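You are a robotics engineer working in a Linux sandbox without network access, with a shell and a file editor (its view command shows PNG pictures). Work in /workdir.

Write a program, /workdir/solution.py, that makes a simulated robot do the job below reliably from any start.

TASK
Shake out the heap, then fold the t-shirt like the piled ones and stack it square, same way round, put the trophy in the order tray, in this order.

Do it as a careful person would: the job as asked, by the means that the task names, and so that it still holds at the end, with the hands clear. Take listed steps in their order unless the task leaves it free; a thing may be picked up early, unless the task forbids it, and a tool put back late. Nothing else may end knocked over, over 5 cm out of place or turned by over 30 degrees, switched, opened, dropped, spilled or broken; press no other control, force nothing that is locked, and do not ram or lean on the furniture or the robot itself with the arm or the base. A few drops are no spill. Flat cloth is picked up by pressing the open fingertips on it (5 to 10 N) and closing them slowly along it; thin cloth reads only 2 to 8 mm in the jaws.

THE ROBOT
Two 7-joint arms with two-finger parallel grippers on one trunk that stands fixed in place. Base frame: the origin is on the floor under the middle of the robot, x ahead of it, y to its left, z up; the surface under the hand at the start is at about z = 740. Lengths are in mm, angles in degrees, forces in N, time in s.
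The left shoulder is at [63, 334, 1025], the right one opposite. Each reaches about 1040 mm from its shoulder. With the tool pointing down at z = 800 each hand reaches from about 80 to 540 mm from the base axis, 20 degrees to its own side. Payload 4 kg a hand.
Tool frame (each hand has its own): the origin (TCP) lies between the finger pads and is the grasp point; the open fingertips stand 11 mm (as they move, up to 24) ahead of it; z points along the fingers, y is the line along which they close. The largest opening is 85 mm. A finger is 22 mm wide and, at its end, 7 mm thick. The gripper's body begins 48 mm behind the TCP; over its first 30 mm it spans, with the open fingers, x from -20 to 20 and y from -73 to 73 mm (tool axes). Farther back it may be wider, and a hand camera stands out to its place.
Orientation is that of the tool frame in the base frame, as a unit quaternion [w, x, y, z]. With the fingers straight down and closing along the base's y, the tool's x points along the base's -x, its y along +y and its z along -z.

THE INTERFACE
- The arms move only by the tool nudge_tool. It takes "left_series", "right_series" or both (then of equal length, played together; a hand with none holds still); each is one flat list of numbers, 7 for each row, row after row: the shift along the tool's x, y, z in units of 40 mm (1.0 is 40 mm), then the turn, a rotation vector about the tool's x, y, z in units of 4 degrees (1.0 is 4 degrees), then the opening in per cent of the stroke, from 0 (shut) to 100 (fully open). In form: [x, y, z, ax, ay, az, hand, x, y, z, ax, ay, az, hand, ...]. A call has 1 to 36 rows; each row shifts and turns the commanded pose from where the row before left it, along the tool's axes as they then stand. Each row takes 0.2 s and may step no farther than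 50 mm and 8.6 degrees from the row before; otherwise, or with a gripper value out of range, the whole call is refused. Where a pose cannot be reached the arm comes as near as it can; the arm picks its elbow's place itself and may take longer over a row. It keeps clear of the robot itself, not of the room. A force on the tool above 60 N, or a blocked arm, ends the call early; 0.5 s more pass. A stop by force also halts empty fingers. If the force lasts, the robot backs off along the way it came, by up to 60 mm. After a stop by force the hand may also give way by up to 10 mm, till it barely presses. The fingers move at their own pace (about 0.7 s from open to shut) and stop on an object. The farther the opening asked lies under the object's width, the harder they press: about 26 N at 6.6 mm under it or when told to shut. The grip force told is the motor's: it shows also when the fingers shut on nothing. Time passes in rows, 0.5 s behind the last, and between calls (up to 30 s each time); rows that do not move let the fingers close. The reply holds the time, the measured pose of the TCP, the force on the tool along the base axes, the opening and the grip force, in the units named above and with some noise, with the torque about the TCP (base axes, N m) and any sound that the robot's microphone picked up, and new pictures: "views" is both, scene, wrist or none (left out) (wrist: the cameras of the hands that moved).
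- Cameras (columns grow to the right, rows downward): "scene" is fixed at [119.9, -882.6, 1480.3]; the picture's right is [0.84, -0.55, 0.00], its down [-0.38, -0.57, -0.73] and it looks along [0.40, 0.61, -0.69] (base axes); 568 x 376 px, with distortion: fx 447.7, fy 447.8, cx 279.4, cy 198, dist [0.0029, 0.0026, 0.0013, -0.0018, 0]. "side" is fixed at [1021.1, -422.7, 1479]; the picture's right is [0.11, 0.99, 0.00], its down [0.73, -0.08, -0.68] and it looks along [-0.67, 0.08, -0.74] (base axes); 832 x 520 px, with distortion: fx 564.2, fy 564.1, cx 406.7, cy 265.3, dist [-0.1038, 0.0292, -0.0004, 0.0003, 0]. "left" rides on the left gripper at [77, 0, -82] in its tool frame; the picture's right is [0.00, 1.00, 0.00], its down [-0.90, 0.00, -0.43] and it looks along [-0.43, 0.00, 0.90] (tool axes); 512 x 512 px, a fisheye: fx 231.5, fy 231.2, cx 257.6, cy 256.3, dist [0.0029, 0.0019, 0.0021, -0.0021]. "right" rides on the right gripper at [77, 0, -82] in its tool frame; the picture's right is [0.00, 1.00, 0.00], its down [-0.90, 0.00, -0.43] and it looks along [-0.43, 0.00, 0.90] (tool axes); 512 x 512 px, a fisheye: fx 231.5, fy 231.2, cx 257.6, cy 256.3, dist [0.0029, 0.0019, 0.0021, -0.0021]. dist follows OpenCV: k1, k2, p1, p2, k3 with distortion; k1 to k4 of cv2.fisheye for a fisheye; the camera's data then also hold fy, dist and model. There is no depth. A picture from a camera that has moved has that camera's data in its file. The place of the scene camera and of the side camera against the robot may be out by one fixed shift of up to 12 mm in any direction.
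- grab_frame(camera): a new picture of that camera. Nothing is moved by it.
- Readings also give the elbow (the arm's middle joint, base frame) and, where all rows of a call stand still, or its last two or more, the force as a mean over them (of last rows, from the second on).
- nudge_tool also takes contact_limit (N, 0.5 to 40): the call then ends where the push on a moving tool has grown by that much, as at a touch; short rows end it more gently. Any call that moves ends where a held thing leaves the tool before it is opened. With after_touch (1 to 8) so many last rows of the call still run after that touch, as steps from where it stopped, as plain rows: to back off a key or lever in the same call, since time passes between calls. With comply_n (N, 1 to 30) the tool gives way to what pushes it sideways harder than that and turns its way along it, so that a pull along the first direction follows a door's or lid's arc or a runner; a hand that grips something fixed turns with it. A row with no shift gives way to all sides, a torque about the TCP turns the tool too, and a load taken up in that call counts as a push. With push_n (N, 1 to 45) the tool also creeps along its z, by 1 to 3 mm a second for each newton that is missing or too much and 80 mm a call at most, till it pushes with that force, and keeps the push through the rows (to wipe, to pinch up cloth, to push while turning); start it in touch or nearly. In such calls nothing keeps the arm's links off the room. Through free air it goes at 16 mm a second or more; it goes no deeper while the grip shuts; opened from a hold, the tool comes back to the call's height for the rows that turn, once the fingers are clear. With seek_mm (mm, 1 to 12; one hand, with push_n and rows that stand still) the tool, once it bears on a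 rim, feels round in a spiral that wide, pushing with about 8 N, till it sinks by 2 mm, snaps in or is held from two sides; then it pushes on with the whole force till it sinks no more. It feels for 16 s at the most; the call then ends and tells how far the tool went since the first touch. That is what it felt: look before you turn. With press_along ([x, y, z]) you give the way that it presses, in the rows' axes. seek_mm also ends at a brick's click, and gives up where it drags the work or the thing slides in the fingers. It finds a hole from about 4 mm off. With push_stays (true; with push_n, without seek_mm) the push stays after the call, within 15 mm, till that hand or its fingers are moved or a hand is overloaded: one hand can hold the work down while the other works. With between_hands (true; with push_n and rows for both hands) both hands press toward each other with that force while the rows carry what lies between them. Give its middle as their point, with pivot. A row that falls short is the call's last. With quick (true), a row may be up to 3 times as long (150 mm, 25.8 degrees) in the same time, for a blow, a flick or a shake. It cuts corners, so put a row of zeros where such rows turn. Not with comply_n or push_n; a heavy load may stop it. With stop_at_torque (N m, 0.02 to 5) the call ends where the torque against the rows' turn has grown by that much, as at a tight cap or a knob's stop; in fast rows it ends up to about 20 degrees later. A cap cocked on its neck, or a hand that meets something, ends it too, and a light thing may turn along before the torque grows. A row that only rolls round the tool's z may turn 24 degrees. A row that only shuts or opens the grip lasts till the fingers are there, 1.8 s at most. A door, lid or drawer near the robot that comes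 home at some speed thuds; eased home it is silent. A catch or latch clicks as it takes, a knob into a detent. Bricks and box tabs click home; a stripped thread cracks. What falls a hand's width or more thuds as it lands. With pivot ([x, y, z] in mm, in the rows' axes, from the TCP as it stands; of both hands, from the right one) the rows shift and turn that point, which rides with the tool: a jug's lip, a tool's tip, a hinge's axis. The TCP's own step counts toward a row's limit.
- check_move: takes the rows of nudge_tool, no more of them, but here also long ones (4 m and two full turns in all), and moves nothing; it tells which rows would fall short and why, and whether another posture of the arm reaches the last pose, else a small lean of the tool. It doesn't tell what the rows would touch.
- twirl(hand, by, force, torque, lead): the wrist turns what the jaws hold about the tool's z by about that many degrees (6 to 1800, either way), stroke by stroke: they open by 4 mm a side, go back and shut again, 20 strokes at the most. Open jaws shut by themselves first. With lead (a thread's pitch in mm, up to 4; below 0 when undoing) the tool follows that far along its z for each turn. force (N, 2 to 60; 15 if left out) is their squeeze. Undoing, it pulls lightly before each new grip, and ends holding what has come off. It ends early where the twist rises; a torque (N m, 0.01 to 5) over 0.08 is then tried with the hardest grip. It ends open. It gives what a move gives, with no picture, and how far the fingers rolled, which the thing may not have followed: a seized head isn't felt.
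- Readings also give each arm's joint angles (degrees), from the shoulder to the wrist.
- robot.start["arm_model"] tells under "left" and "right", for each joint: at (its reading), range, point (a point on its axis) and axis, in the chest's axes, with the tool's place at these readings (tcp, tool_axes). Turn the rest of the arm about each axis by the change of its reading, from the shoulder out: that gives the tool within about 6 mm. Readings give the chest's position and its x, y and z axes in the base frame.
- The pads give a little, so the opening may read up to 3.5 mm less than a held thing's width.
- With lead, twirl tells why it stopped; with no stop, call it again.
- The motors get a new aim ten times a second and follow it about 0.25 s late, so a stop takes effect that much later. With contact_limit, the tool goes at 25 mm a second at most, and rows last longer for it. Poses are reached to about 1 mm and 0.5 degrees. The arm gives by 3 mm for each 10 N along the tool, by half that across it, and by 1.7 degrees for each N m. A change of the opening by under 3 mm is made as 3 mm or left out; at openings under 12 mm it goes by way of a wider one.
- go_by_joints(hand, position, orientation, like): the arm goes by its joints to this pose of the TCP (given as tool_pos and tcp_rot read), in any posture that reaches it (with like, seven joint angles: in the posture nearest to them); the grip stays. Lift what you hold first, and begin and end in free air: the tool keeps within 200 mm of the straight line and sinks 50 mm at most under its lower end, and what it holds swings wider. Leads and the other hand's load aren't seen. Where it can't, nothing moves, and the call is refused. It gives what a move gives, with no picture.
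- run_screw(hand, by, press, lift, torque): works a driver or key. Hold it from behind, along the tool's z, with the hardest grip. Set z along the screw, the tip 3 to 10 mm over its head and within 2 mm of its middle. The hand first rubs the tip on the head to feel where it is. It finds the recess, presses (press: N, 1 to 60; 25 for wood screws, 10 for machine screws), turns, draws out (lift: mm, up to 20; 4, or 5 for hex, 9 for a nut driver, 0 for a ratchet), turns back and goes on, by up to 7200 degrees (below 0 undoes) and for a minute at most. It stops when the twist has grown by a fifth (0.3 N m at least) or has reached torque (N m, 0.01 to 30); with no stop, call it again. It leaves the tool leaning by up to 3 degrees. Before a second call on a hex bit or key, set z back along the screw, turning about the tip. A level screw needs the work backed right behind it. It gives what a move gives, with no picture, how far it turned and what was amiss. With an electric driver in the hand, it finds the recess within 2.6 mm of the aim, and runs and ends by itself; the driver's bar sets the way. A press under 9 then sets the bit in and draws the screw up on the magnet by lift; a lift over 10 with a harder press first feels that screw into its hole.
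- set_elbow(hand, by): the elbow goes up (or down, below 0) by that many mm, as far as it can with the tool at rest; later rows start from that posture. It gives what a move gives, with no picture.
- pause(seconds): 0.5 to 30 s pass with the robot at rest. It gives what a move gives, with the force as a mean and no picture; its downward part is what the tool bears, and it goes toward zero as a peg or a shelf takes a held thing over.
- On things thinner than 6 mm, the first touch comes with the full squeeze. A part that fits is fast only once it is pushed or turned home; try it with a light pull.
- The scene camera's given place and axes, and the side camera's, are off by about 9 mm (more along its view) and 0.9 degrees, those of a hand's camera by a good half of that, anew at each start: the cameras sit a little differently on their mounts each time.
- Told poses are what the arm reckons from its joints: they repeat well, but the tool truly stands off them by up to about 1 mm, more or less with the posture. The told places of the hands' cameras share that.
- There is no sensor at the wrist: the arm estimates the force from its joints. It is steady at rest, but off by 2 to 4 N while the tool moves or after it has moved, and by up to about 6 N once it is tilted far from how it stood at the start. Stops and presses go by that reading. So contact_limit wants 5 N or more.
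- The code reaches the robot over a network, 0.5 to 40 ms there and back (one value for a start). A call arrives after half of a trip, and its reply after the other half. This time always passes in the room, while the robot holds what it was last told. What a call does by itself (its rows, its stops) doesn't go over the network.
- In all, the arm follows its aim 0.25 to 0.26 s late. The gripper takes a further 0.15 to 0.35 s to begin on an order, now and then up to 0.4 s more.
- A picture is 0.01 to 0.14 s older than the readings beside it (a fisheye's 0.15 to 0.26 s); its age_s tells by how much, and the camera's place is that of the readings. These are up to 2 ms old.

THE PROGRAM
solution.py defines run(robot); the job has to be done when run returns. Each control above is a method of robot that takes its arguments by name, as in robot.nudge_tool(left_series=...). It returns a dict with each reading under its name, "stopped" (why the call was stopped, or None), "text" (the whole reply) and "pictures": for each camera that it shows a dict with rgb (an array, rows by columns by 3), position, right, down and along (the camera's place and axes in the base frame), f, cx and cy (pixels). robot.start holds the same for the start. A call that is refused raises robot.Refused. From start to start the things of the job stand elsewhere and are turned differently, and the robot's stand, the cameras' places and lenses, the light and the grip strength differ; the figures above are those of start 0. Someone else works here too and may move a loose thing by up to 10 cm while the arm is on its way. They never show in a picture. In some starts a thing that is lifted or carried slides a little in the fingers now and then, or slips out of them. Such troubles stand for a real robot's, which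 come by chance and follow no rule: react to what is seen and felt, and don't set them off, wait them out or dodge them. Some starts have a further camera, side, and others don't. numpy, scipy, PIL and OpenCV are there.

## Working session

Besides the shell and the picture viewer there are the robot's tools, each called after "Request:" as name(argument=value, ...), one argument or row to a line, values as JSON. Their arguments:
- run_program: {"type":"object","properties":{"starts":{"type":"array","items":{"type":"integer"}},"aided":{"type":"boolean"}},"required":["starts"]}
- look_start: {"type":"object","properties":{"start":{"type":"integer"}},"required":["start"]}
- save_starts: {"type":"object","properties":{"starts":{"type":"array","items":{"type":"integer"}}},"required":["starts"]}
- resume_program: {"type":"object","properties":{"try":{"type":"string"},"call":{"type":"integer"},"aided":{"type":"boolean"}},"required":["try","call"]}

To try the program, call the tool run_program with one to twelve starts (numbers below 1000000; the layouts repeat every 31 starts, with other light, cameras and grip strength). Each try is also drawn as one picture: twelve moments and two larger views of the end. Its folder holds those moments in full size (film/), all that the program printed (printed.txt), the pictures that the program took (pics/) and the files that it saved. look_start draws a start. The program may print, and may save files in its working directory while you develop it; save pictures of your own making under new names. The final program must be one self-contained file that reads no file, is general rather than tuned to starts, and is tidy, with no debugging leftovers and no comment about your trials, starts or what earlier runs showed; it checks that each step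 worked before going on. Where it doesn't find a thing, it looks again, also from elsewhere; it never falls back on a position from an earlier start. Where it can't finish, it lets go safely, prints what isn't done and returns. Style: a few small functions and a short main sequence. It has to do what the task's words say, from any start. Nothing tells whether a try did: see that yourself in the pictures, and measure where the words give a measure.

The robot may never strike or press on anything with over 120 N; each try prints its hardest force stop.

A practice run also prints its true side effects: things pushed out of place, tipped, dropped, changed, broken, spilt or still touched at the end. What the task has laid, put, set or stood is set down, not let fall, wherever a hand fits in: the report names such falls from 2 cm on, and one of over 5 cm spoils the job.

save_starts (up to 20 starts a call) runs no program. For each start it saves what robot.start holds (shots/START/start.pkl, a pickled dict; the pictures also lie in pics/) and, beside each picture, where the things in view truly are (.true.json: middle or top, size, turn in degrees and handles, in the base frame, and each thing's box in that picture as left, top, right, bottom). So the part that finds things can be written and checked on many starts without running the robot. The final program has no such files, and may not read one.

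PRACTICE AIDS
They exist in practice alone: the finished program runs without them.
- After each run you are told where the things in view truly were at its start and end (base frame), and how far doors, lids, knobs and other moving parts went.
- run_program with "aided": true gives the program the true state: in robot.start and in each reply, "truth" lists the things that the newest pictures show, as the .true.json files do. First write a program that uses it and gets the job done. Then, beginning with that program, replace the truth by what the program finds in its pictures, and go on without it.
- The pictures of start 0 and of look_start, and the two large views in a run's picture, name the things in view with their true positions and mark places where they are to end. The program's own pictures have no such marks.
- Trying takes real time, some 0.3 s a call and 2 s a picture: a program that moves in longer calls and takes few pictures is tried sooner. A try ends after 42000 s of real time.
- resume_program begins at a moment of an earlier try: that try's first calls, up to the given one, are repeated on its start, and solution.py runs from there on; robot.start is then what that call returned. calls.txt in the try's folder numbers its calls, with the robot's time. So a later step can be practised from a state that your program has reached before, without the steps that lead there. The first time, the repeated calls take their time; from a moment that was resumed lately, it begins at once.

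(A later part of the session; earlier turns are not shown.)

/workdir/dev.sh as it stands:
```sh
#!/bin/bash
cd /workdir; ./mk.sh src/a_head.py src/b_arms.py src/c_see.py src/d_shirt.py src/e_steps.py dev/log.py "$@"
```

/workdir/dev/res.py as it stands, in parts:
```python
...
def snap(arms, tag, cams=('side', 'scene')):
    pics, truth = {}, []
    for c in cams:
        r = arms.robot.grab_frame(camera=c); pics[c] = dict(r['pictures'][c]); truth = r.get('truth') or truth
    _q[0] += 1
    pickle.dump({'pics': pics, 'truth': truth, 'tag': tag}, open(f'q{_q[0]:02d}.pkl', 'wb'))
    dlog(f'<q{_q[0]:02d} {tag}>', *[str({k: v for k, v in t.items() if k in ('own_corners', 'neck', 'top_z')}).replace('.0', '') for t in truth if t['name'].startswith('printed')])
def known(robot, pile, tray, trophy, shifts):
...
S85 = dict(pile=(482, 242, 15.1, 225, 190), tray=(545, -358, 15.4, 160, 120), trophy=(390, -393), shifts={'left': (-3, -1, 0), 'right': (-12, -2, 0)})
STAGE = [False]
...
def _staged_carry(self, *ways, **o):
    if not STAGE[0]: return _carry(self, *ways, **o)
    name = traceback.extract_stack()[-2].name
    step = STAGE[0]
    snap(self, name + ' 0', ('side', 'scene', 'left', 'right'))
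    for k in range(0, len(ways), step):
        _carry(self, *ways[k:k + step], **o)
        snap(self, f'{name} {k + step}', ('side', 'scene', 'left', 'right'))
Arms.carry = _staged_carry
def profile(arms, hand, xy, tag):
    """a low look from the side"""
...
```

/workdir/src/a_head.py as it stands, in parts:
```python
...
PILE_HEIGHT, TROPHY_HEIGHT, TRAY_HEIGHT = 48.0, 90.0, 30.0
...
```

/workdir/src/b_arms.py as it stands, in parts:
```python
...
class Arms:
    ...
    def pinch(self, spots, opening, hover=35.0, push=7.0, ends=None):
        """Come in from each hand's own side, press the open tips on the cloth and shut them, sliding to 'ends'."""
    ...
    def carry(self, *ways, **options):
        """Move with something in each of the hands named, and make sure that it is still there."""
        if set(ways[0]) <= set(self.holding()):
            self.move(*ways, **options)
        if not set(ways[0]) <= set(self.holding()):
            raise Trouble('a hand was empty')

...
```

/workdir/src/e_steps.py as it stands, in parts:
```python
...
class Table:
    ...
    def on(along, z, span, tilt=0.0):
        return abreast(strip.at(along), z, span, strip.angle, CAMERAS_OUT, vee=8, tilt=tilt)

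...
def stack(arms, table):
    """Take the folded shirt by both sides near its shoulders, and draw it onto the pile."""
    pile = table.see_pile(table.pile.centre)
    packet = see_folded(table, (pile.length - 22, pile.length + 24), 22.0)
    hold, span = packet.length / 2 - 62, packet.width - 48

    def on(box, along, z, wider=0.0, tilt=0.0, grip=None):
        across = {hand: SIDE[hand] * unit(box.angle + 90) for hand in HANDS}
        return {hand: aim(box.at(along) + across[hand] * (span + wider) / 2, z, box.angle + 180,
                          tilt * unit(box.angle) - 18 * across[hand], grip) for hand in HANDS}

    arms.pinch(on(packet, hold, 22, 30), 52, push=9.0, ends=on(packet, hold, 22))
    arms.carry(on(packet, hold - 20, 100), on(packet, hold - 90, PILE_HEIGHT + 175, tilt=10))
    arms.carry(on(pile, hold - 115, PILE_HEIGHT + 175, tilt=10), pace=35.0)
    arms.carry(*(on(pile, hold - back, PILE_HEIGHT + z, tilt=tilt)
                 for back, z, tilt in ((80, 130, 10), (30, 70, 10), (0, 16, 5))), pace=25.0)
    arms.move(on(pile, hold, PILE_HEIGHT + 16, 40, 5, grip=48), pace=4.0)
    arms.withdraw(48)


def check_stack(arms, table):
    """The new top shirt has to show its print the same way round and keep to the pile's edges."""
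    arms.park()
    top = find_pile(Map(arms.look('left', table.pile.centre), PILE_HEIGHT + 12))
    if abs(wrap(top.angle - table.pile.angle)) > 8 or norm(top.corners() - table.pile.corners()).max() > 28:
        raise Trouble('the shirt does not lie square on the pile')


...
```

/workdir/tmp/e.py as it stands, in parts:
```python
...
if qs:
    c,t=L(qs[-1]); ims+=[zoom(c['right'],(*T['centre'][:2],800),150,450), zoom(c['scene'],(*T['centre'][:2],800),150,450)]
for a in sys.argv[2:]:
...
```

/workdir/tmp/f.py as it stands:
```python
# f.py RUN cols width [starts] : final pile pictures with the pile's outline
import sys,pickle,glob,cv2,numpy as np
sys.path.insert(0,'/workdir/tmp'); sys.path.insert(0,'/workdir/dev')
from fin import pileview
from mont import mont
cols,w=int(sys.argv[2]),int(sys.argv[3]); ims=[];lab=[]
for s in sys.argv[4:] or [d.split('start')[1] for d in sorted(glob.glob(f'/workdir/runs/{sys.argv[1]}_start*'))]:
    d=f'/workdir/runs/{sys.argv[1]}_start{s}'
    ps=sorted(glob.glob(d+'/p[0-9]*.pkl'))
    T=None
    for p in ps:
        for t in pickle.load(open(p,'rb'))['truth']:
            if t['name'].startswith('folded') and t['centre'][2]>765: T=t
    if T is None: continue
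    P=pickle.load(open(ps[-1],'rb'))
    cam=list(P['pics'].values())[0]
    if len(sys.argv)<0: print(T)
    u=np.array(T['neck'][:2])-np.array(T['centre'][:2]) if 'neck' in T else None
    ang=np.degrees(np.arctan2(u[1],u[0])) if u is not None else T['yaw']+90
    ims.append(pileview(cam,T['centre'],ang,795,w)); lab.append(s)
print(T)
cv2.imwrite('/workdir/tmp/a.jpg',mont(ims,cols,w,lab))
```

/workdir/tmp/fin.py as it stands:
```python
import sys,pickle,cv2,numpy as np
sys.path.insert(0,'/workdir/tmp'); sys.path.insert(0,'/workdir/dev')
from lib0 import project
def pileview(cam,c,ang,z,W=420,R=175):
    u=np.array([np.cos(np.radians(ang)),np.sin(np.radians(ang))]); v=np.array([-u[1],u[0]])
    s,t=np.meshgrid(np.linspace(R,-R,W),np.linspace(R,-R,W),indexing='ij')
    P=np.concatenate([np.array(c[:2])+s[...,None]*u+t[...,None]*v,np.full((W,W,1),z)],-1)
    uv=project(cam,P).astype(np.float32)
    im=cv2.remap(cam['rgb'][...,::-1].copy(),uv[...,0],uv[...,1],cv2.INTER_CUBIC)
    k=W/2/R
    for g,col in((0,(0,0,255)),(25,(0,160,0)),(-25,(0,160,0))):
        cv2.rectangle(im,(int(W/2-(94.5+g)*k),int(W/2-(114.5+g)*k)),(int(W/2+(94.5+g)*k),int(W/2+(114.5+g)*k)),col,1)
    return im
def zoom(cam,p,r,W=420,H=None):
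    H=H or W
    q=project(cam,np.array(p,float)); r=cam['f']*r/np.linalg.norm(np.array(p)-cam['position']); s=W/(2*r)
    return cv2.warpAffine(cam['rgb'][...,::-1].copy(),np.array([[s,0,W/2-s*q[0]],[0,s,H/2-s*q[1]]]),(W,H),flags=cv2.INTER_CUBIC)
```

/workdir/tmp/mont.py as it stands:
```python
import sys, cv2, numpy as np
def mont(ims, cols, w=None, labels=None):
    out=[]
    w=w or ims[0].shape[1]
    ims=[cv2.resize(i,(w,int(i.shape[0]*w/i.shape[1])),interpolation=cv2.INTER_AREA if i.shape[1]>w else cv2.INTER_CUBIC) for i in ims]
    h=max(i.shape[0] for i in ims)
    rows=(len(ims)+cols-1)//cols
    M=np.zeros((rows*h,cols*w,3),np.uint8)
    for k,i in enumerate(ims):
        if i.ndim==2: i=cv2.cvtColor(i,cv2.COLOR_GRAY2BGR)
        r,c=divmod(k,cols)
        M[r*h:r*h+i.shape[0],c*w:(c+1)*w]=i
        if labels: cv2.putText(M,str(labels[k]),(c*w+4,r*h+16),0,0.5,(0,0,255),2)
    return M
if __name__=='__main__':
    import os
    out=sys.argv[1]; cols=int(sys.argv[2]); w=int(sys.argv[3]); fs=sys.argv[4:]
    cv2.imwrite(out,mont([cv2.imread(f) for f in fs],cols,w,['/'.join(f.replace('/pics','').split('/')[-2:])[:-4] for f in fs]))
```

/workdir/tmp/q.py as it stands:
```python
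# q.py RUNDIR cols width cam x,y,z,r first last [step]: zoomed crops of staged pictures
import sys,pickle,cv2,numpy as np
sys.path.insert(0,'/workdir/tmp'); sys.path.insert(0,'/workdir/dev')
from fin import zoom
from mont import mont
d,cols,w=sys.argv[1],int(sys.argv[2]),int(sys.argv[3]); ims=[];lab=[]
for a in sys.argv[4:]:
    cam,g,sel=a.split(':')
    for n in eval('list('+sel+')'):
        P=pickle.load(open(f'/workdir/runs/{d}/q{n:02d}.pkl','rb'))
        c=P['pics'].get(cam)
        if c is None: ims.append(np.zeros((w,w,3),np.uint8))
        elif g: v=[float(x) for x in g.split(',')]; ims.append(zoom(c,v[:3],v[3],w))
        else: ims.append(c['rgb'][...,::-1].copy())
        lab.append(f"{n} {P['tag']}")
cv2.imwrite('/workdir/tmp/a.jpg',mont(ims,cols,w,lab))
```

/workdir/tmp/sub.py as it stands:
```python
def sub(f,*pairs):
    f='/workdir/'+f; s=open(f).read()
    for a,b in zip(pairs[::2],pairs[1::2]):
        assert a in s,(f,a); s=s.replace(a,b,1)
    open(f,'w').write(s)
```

View /workdir/tmp/a.jpg

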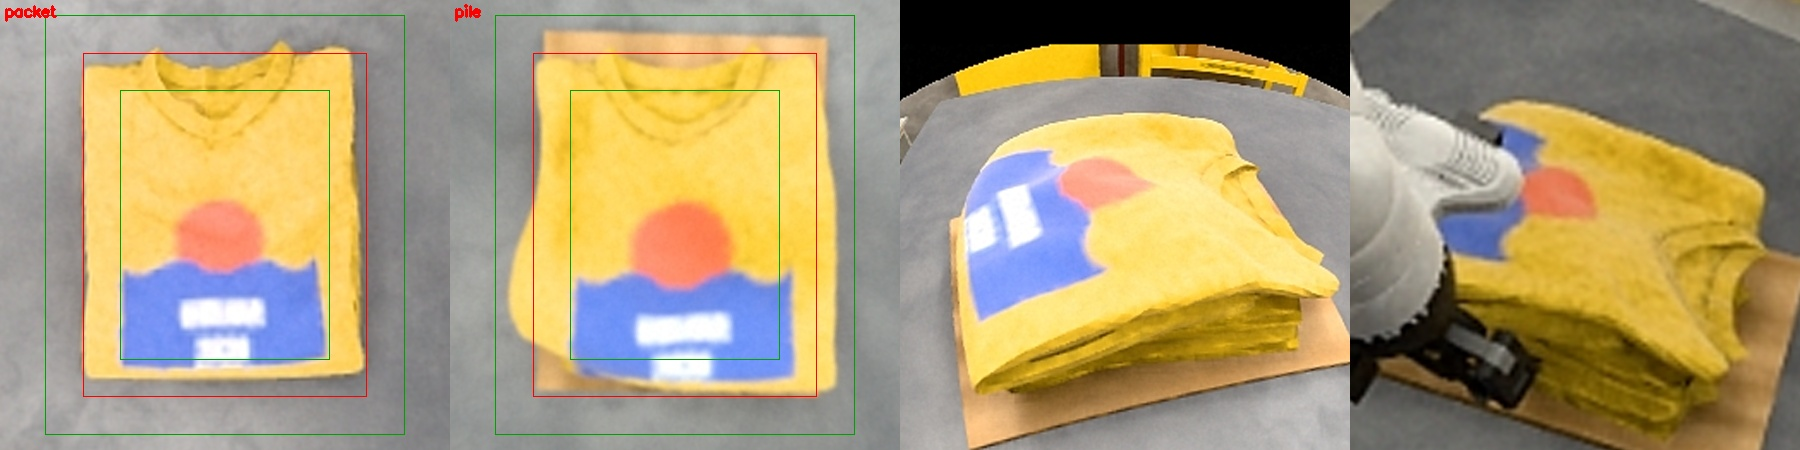

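```bash
cd /workdir && python3 - <<'EOF'
import pickle,sys,cv2,numpy as np
sys.path.insert(0,'/workdir/tmp'); sys.path.insert(0,'/workdir/dev')
from fin import zoom
from mont import mont
P=pickle.load(open('runs/025_start85/q01.pkl','rb'))
ims=[zoom(P['pics']['side'],(481,242,800),170,600)]
P=pickle.load(open('runs/025_start85/p14.pkl','rb'))
ims+=[zoom(P['pics']['left'],(481,242,800),170,600)]
P=pickle.load(open('runs/025_start85/p05.pkl','rb'))
ims+=[zoom(P['pics']['left'],(481,242,800),170,600)]
cv2.imwrite('tmp/a.jpg',mont(ims,3,600))
EOF
ls runs/025_start85 runs/025_start85/film
```

```text
runs/025_start85:
calls.txt
film
film.png
log.txt
p01.pkl
p02.pkl
p03.pkl
p04.pkl
p05.pkl
p06.pkl
p07.pkl
p08.pkl
p09.pkl
p10.pkl
p11.pkl
p12.pkl
p13.pkl
p14.pkl
pics
printed.txt
q01.pkl
solution.py

runs/025_start85/film:
00_0s.png
01_24s.png
02_60s.png
03_90s.png
04_109s.png
05_147s.png
06_175s.png
07_221s.png
08_266s.png
09_322s.png
10_383s.png
11_430s.png
```

View /workdir/tmp/a.jpg

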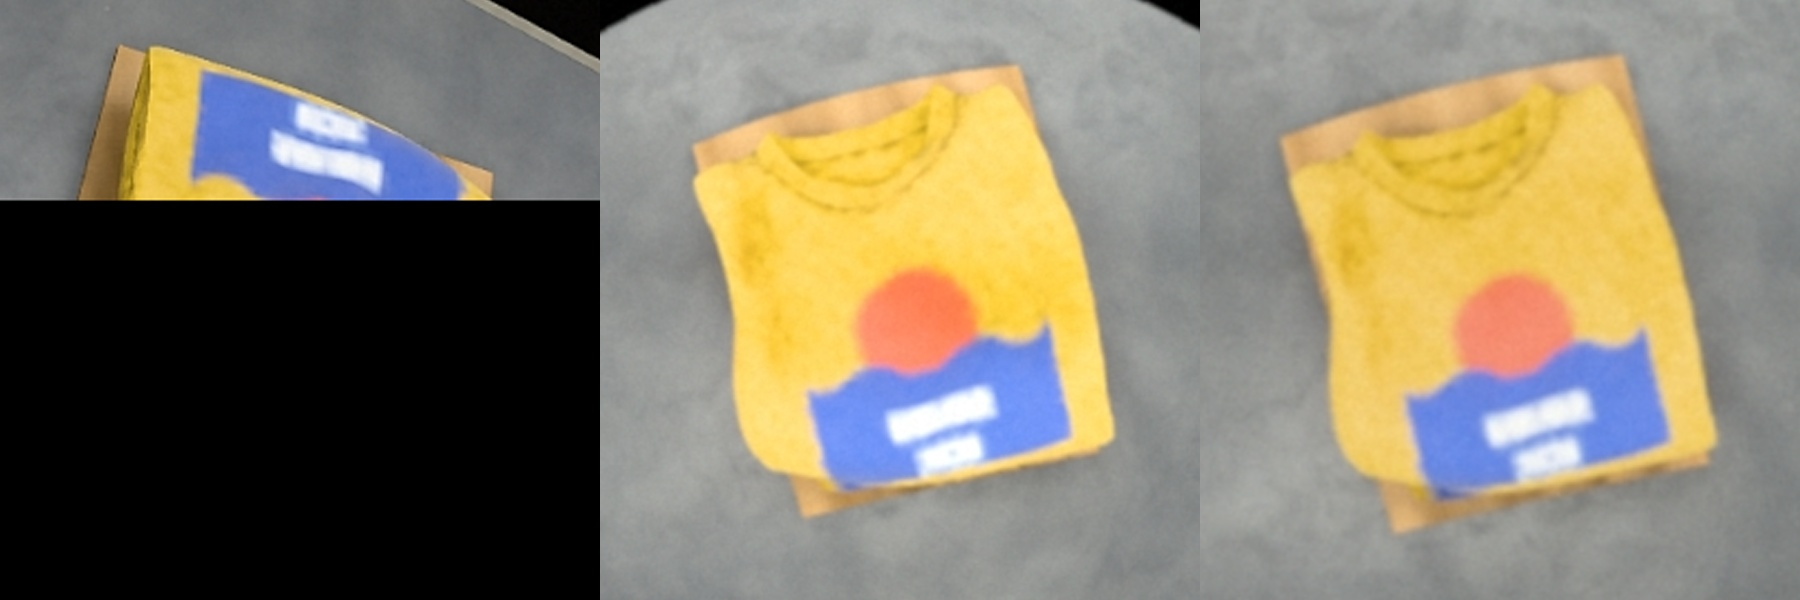

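View /workdir/runs/025_start85/film.png

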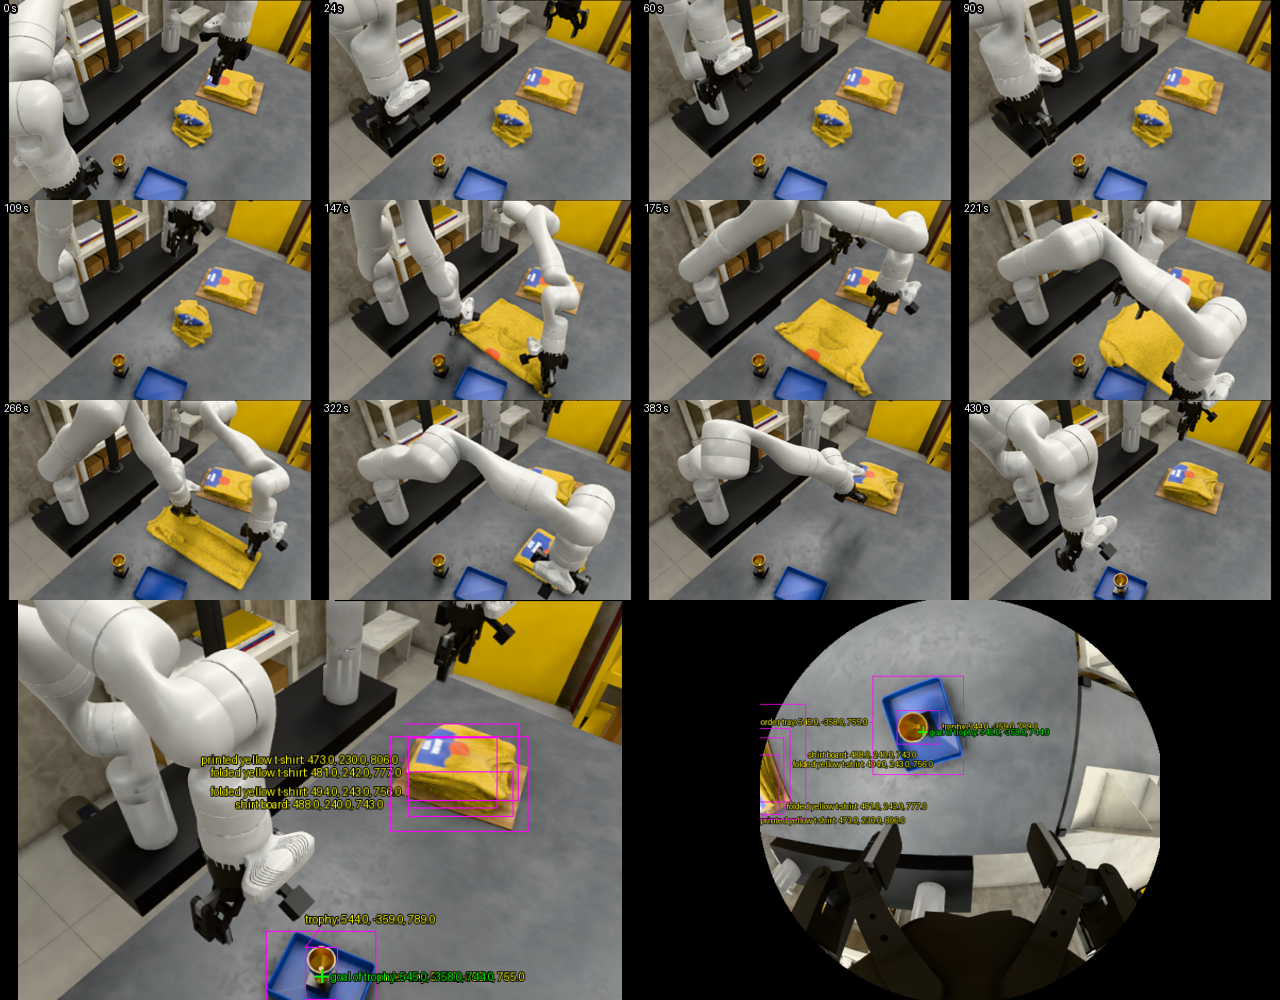

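```bash
cd /workdir && grep -n -B2 -A2 ' 316.4 s' runs/025_start85/calls.txt; cat > dev/r5.py <<'EOF'
def _run(robot):
    arms, table = known(robot, **S85)
    STAGE[0] = 1
    stack(arms, table)
    STAGE[0] = 0
    try: check_stack(arms, table)
    except Trouble: pass
    profile(arms, 'left', table.pile.centre + [0, 60], 'profile')
EOF
./dev.sh dev/res.py dev/r5.py
```

```text
119-119 313.5 s nudge_tool
120-120 315.2 s nudge_tool
121:121 316.4 s pause
122-122 321.7 s go_by_joints
123-123 322.7 s pause
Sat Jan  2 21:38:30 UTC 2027
```

Request:
resume_program(
  try="025_start85",
  call=121,
  aided=true,
)

```text
start 85: the program ran to its end; ended at 403 s after 80 calls; force stops 0; side effects: none; picture: runs/026_start85/film.png
truly, at the start (base frame, mm): printed yellow t-shirt middle [457.0, -49.0, 772.0], its own corners (two of the hem, then the upper outer ends) [[536.0, -45.0, 741.0], [464.0, -54.0, 741.0], [408.0, 49.0, 741.0], [512.0, -126.0, 741.0]], the middle of its top edge [373.0, -27.0, 745.0], 20% lying open; trophy middle [390.0, -393.0, 785.0], turned -161.0 degrees; order tray top [545.0, -358.0, 744.0], turned -75.0 degrees; order tray middle [545.0, -358.0, 755.0], turned -75.0 degrees; folded yellow t-shirt middle [481.0, 242.0, 777.0], turned -75.0 degrees; folded yellow t-shirt middle [494.0, 243.0, 756.0], turned -77.0 degrees; shirt board middle [488.0, 240.0, 743.0], turned -76.0 degrees
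truly, at the end (base frame, mm): printed yellow t-shirt middle [471.0, 227.0, 807.0], its own corners (two of the hem, then the upper outer ends) [[517.0, 158.0, 789.0], [512.0, 222.0, 792.0], [525.0, 202.0, 810.0], [443.0, 289.0, 793.0]], the middle of its top edge [582.0, 272.0, 789.0], 28% lying open; trophy middle [390.0, -393.0, 785.0], turned -161.0 degrees; order tray top [545.0, -358.0, 744.0], turned -75.0 degrees; folded yellow t-shirt middle [481.0, 242.0, 777.0], turned -75.0 degrees; folded yellow t-shirt middle [494.0, 243.0, 756.0], turned -77.0 degrees; order tray middle [545.0, -358.0, 755.0], turned -75.0 degrees; shirt board middle [488.0, 240.0, 743.0], turned -76.0 degrees
```

```bash
cd /workdir; grep -E '^<q|find_' runs/026_start85/log.txt | cut -c1-200; python3 tmp/q.py 026_start85 6 300 "scene:640,-100,850,220:[1,2,3]" "scene:450,230,880,220:[5,7,8]" "side:640,-100,850,220:[1,2,3]"  "left::[1,2,3]" "left::[5,7,8,9,10]" "right::[1,2,3,5,7,8,9]"
```

```text
    find_pile [481. 242.] 14.8 225x190 {'centre': [481.0, 242.0, 777.0], 'yaw': -75.0}
    find_shirt [ 667. -100.] area 39792.0 print 6916.0 box [672. -99.] 0.7 226x188 {'centre': [667, -101, 755], 'top_z': 780, 'own_corners': [[739, -82, 752], [731, -125, 751], [717, -157, 757], [693,
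    find_shirt [ 671. -100.] area 39824.0 print 6768.0 box [675. -99.] 0.8 224x188 {'centre': [667, -101, 755], 'top_z': 780, 'own_corners': [[739, -82, 752], [731, -125, 751], [717, -157, 757], [693,
<q01 stack 0> {'top_z': 780, 'own_corners': [[739, -85, 752], [731, -118, 751], [717, -149, 746], [694, -56, 757]], 'neck': [776, -97, 742]}
<q02 stack 1> {'top_z': 852, 'own_corners': [[753, -97, 761], [718, -127, 802], [695, -148, 821], [687, -55, 763]], 'neck': [761, -95, 801]}
<q03 stack 2> {'top_z': 985, 'own_corners': [[713, -158, 742], [656, -134, 923], [629, -148, 944], [647, -42, 853]], 'neck': [696, -96, 943]}
<q04 stack 0> {'top_z': 985, 'own_corners': [[712, -158, 742], [655, -135, 923], [629, -149, 944], [644, -42, 851]], 'neck': [696, -96, 944]}
<q05 stack 1> {'top_z': 984, 'own_corners': [[517, 158, 790], [447, 198, 924], [425, 179, 946], [416, 280, 851]], 'neck': [478, 244, 942]}
<q06 stack 0> {'top_z': 984, 'own_corners': [[517, 158, 790], [447, 198, 924], [425, 179, 946], [416, 281, 851]], 'neck': [478, 244, 942]}
<q07 stack 1> {'top_z': 938, 'own_corners': [[517, 158, 790], [481, 204, 876], [458, 186, 899], [433, 292, 808]], 'neck': [512, 251, 897]}
<q08 stack 2> {'top_z': 879, 'own_corners': [[518, 157, 789], [505, 212, 809], [501, 195, 838], [442, 292, 795]], 'neck': [558, 265, 837]}
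<q09 stack 3> {'top_z': 839, 'own_corners': [[517, 158, 789], [511, 224, 792], [526, 205, 805], [443, 289, 793]], 'neck': [579, 272, 789]}
    find_pile [484. 244.] 15.0 232x224 {'centre': [481.0, 242.0, 777.0], 'yaw': -75.0}
<q10 profile> {'top_z': 837, 'own_corners': [[517, 158, 789], [512, 222, 792], [525, 202, 810], [443, 289, 793]], 'neck': [582, 272, 789]}
```

View /workdir/tmp/a.jpg

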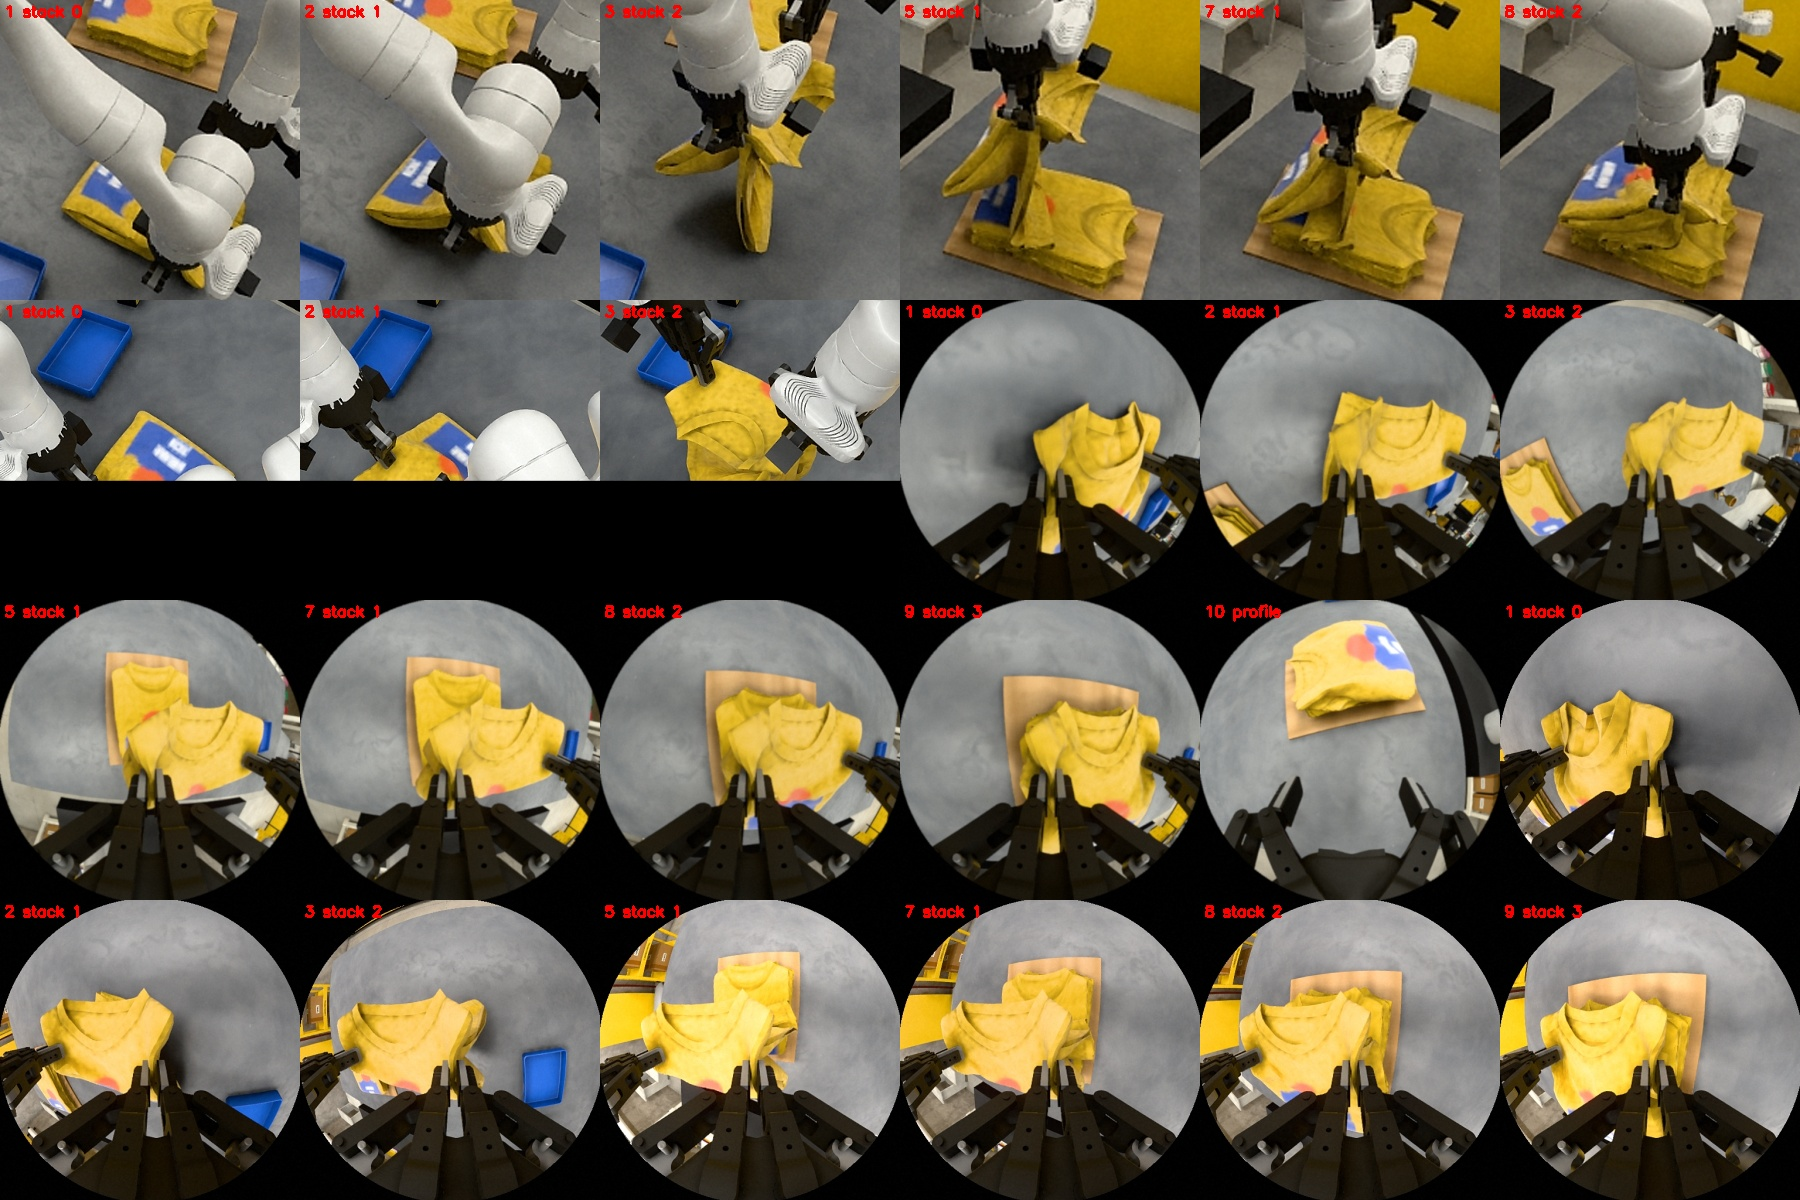

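```bash
cd /workdir && sed -n '/^def fold_across/,/the trophy/p' src_018/e_steps.py; python3 tmp/f.py 018 4 400 105 52 53 77 85 92 95
```

```text
def fold_across(arms, table):
    """Lay the hem on the collar."""
    strip = see_folded(table, 2 * table.pile.length, 12.0)
    hem, crease = strip.length / 2 - 16, max(table.pile.length + 14 - strip.length / 2, 8)
    on = lambda along, z: abreast(strip.at(along), z, strip.width - 32, strip.angle, CAMERAS_OUT, vee=8)
    arms.pinch(on(hem, 12), 40, push=8.0)
    arms.carry(*(on(crease + (hem - crease) * np.cos(t), 8 + 150 * np.sin(t) + 25 * t / np.pi)
                 for t in np.radians([20, 45, 70, 95, 120, 145, 165, 178])), pace=35.0)
    arms.withdraw()


def stack(arms, table):
    """Lift the folded shirt by its fold and draw it onto the pile, so that it turns face up."""
    pile = table.pile = table.see_pile([table.pile.centre, (560, 60), (560, 400)])
    packet = see_folded(table, pile.length, 22.0)
    fold = packet.length / 2
    on = lambda box, along, z: abreast(box.at(along), z, 130, box.angle, CAMERAS_OUT, vee=8)
    arms.pinch(on(packet, fold - 12, 28), 65, push=10.0)
    arms.carry(on(packet, fold - 50, 110), on(packet, fold - 130, 290), on(pile, 100, PILE_HEIGHT + 230), pace=35.0)
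    arms.carry(*(on(pile, along, PILE_HEIGHT + z) for along, z in ((50, 165), (-40, 75), (20 - fold, 18))), pace=25.0)
    arms.withdraw(60, back=-28 * unit(pile.angle))


# ---------------------------------------------------------------- the trophy
{'name': 'folded yellow t-shirt', 'centre': [437.0, 174.0, 777.0], 'size': [189.0, 229.0, 21.0], 'yaw': -86.0, 'tilt': 0, 'foot_top_z': [767.0, 788.0]}
```

View /workdir/tmp/a.jpg

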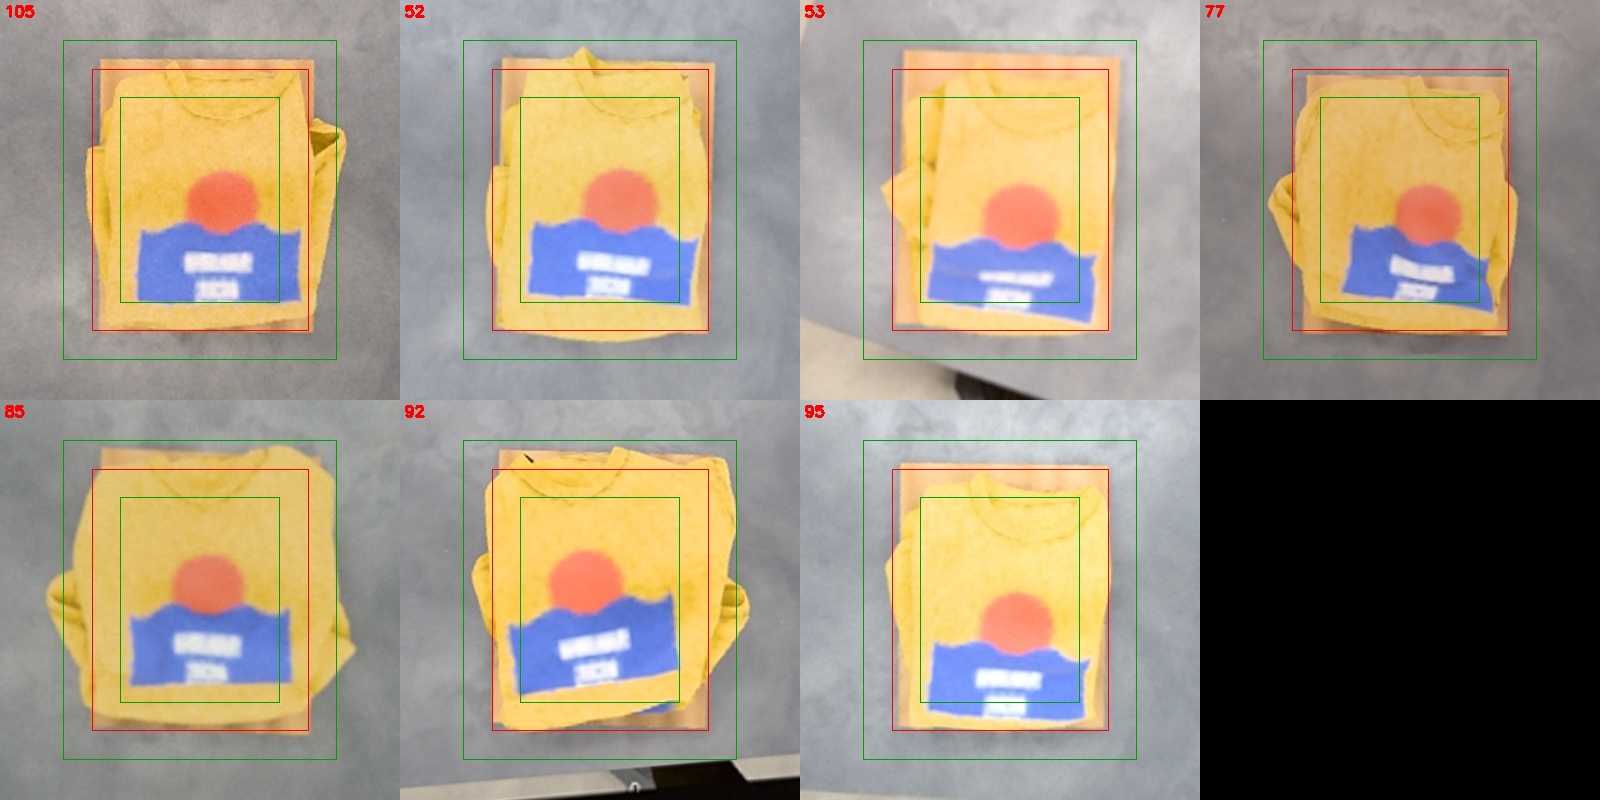

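```bash
cd /workdir/tmp && python3 - <<'EOF'
from sub import sub
sub('src/e_steps.py',"hold, span = packet.length / 2 - 62, packet.width - 48","hold, span = packet.length / 2 - 85, packet.width - 54",
"arms.pinch(on(packet, hold, 22, 30), 52, push=9.0, ends=on(packet, hold, 22))","arms.pinch(on(packet, hold, 22, 34), 58, push=9.0, ends=on(packet, hold, 22))",
"""on(packet, hold - 20, 100), on(packet, hold - 90, PILE_HEIGHT + 175, tilt=10))
    arms.carry(on(pile, hold - 115, PILE_HEIGHT + 175, tilt=10), pace=35.0)""",
"""on(packet, hold - 15, 90), on(packet, hold - 70, PILE_HEIGHT + 160, tilt=10))
    arms.carry(on(pile, hold - 70, PILE_HEIGHT + 160, tilt=10), pace=35.0)""",
"((80, 130, 10), (30, 70, 10), (0, 16, 5))","((55, 115, 10), (22, 65, 10), (0, 16, 5))")
sub('dev/res.py',"""    snap(self, name + ' 0', ('side', 'scene', 'left', 'right'))
""","","snap(self, f'{name} {k + step}', ('side', 'scene', 'left', 'right'))","snap(self, f'{name} {k + step}', ('scene', 'left'))")
EOF
cd ..; ./dev.sh dev/res.py dev/r5.py
```

```text
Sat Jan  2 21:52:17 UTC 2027
```

Request:
resume_program(
  try="025_start85",
  call=121,
  aided=true,
)

```text
start 85: the program ran to its end; ended at 401 s after 56 calls; force stops 0; side effects: none; picture: runs/027_start85/film.png
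truly, at the start (base frame, mm): printed yellow t-shirt middle [457.0, -49.0, 772.0], its own corners (two of the hem, then the upper outer ends) [[536.0, -45.0, 741.0], [464.0, -54.0, 741.0], [408.0, 49.0, 741.0], [512.0, -126.0, 741.0]], the middle of its top edge [373.0, -27.0, 745.0], 20% lying open; trophy middle [390.0, -393.0, 785.0], turned -161.0 degrees; order tray top [545.0, -358.0, 744.0], turned -75.0 degrees; order tray middle [545.0, -358.0, 755.0], turned -75.0 degrees; folded yellow t-shirt middle [481.0, 242.0, 777.0], turned -75.0 degrees; folded yellow t-shirt middle [494.0, 243.0, 756.0], turned -77.0 degrees; shirt board middle [488.0, 240.0, 743.0], turned -76.0 degrees
truly, at the end (base frame, mm): printed yellow t-shirt middle [476.0, 240.0, 803.0], its own corners (two of the hem, then the upper outer ends) [[531.0, 269.0, 795.0], [541.0, 228.0, 797.0], [532.0, 198.0, 804.0], [480.0, 280.0, 804.0]], the middle of its top edge [577.0, 269.0, 789.0], 27% lying open; trophy middle [390.0, -393.0, 785.0], turned -161.0 degrees; order tray top [545.0, -358.0, 744.0], turned -75.0 degrees; folded yellow t-shirt middle [481.0, 242.0, 777.0], turned -75.0 degrees; folded yellow t-shirt middle [494.0, 243.0, 756.0], turned -77.0 degrees; order tray middle [545.0, -358.0, 755.0], turned -75.0 degrees; shirt board middle [488.0, 240.0, 743.0], turned -76.0 degrees
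```

```bash
cd /workdir; grep -E '^<q|find_pile|pinch' runs/027_start85/log.txt | cut -c1-170; python3 tmp/e.py 027_start85 2:scene 3:scene 5:scene 6:left 2>&1 | tail -1; sed -i "s/zoom(c\['right'\],/zoom(c.get('right') or c['left'],/" tmp/e.py; python3 tmp/e.py 027_start85 2:scene 3:scene 5:scene 6:left
```

```text
    find_pile [481. 242.] 14.9 225x190 {'centre': [481.0, 242.0, 777.0], 'yaw': -75.0}
[pinch 7r] t=347.7 real=32  | l [701,-14,24] F[1,0,0] w49.1 J[16,69,-17,42,0,64,-21] | r [702,-183,24] F[-1,0,2] w50.0 J[-5,63,-22,56,2,61,-6] | c183 sw18,21
[pinch 13r] t=350.9 real=87  | l [705,-38,7] F[-1,3,8] w8.5 J[18,72,-17,38,-1,63,-22] | r [703,-162,10] F[0,-2,5] w6.8 J[-3,65,-22,56,2,59,-7] | c139 sw17,21
<q01 stack 1> {'top_z': 846, 'own_corners': [[726, -75, 792], [725, -128, 795], [704, -151, 812], [676, -62, 804]], 'neck': [762, -96, 788]}
<q02 stack 2> {'top_z': 969, 'own_corners': [[677, -76, 922], [673, -130, 923], [650, -153, 935], [626, -61, 925]], 'neck': [710, -96, 923]}
<q03 stack 1> {'top_z': 972, 'own_corners': [[478, 265, 923], [487, 212, 924], [471, 184, 936], [425, 266, 927]], 'neck': [514, 253, 924]}
<q04 stack 1> {'top_z': 925, 'own_corners': [[491, 269, 876], [502, 217, 878], [486, 189, 891], [438, 269, 880]], 'neck': [529, 258, 877]}
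<q05 stack 2> {'top_z': 876, 'own_corners': [[522, 276, 823], [532, 224, 824], [516, 197, 840], [469, 279, 829]], 'neck': [559, 266, 824]}
<q06 stack 3> {'top_z': 829, 'own_corners': [[531, 269, 795], [541, 228, 795], [533, 200, 800], [480, 280, 802]], 'neck': [573, 270, 789]}
    find_pile [488. 244.] 12.9 224x198 {'centre': [481.0, 242.0, 777.0], 'yaw': -75.0}
<q07 profile> {'top_z': 830, 'own_corners': [[531, 269, 795], [541, 228, 797], [532, 198, 804], [480, 280, 804]], 'neck': [577, 269, 789]}
KeyError: 'right'
{'name': 'printed yellow t-shirt', 'centre': [476.0, 240.0, 803.0], 'corners': [[547.0, 357.0, 795.0], [364.0, 310.0, 794.0], [407.0, 126.0, 800.0], [604.0, 176.0, 796.0]], 'top_z': 830.0, 'own_corners': [[531.0, 269.0, 795.0], [541.0, 228.0, 797.0], [532.0, 198.0, 804.0], [480.0, 280.0, 804.0]], 'lies_open': 0.27, 'neck': [577.0, 269.0, 789.0]}
```

View /workdir/tmp/a.jpg

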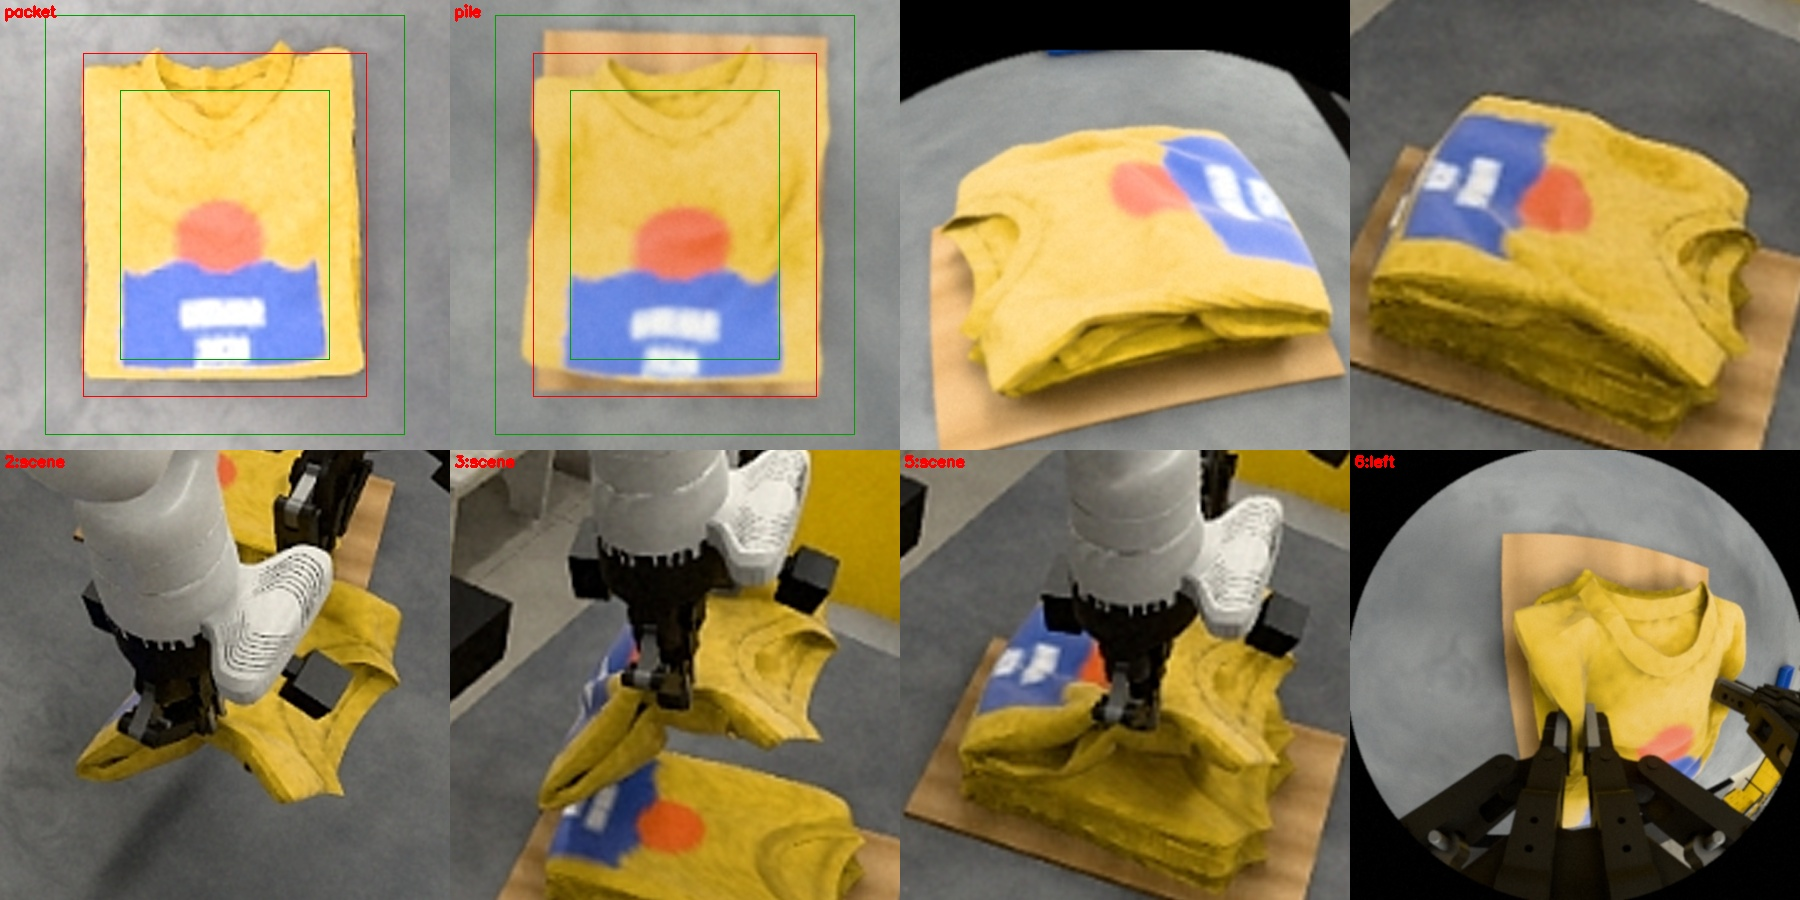

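```bash
cd /workdir/tmp && python3 - <<'EOF'
from sub import sub
sub('src/e_steps.py',"arms.carry(on(pile, hold - 70, PILE_HEIGHT + 160, tilt=10), pace=35.0)","arms.carry(on(pile, hold - 45, PILE_HEIGHT + 160, tilt=10), pace=35.0)",
"((55, 115, 10), (22, 65, 10), (0, 16, 5))","((40, 115, 10), (16, 65, 10), (0, 16, 5))")
EOF
cd ..; ./dev.sh; cp -r src src_028
```

```text
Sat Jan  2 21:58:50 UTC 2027
```

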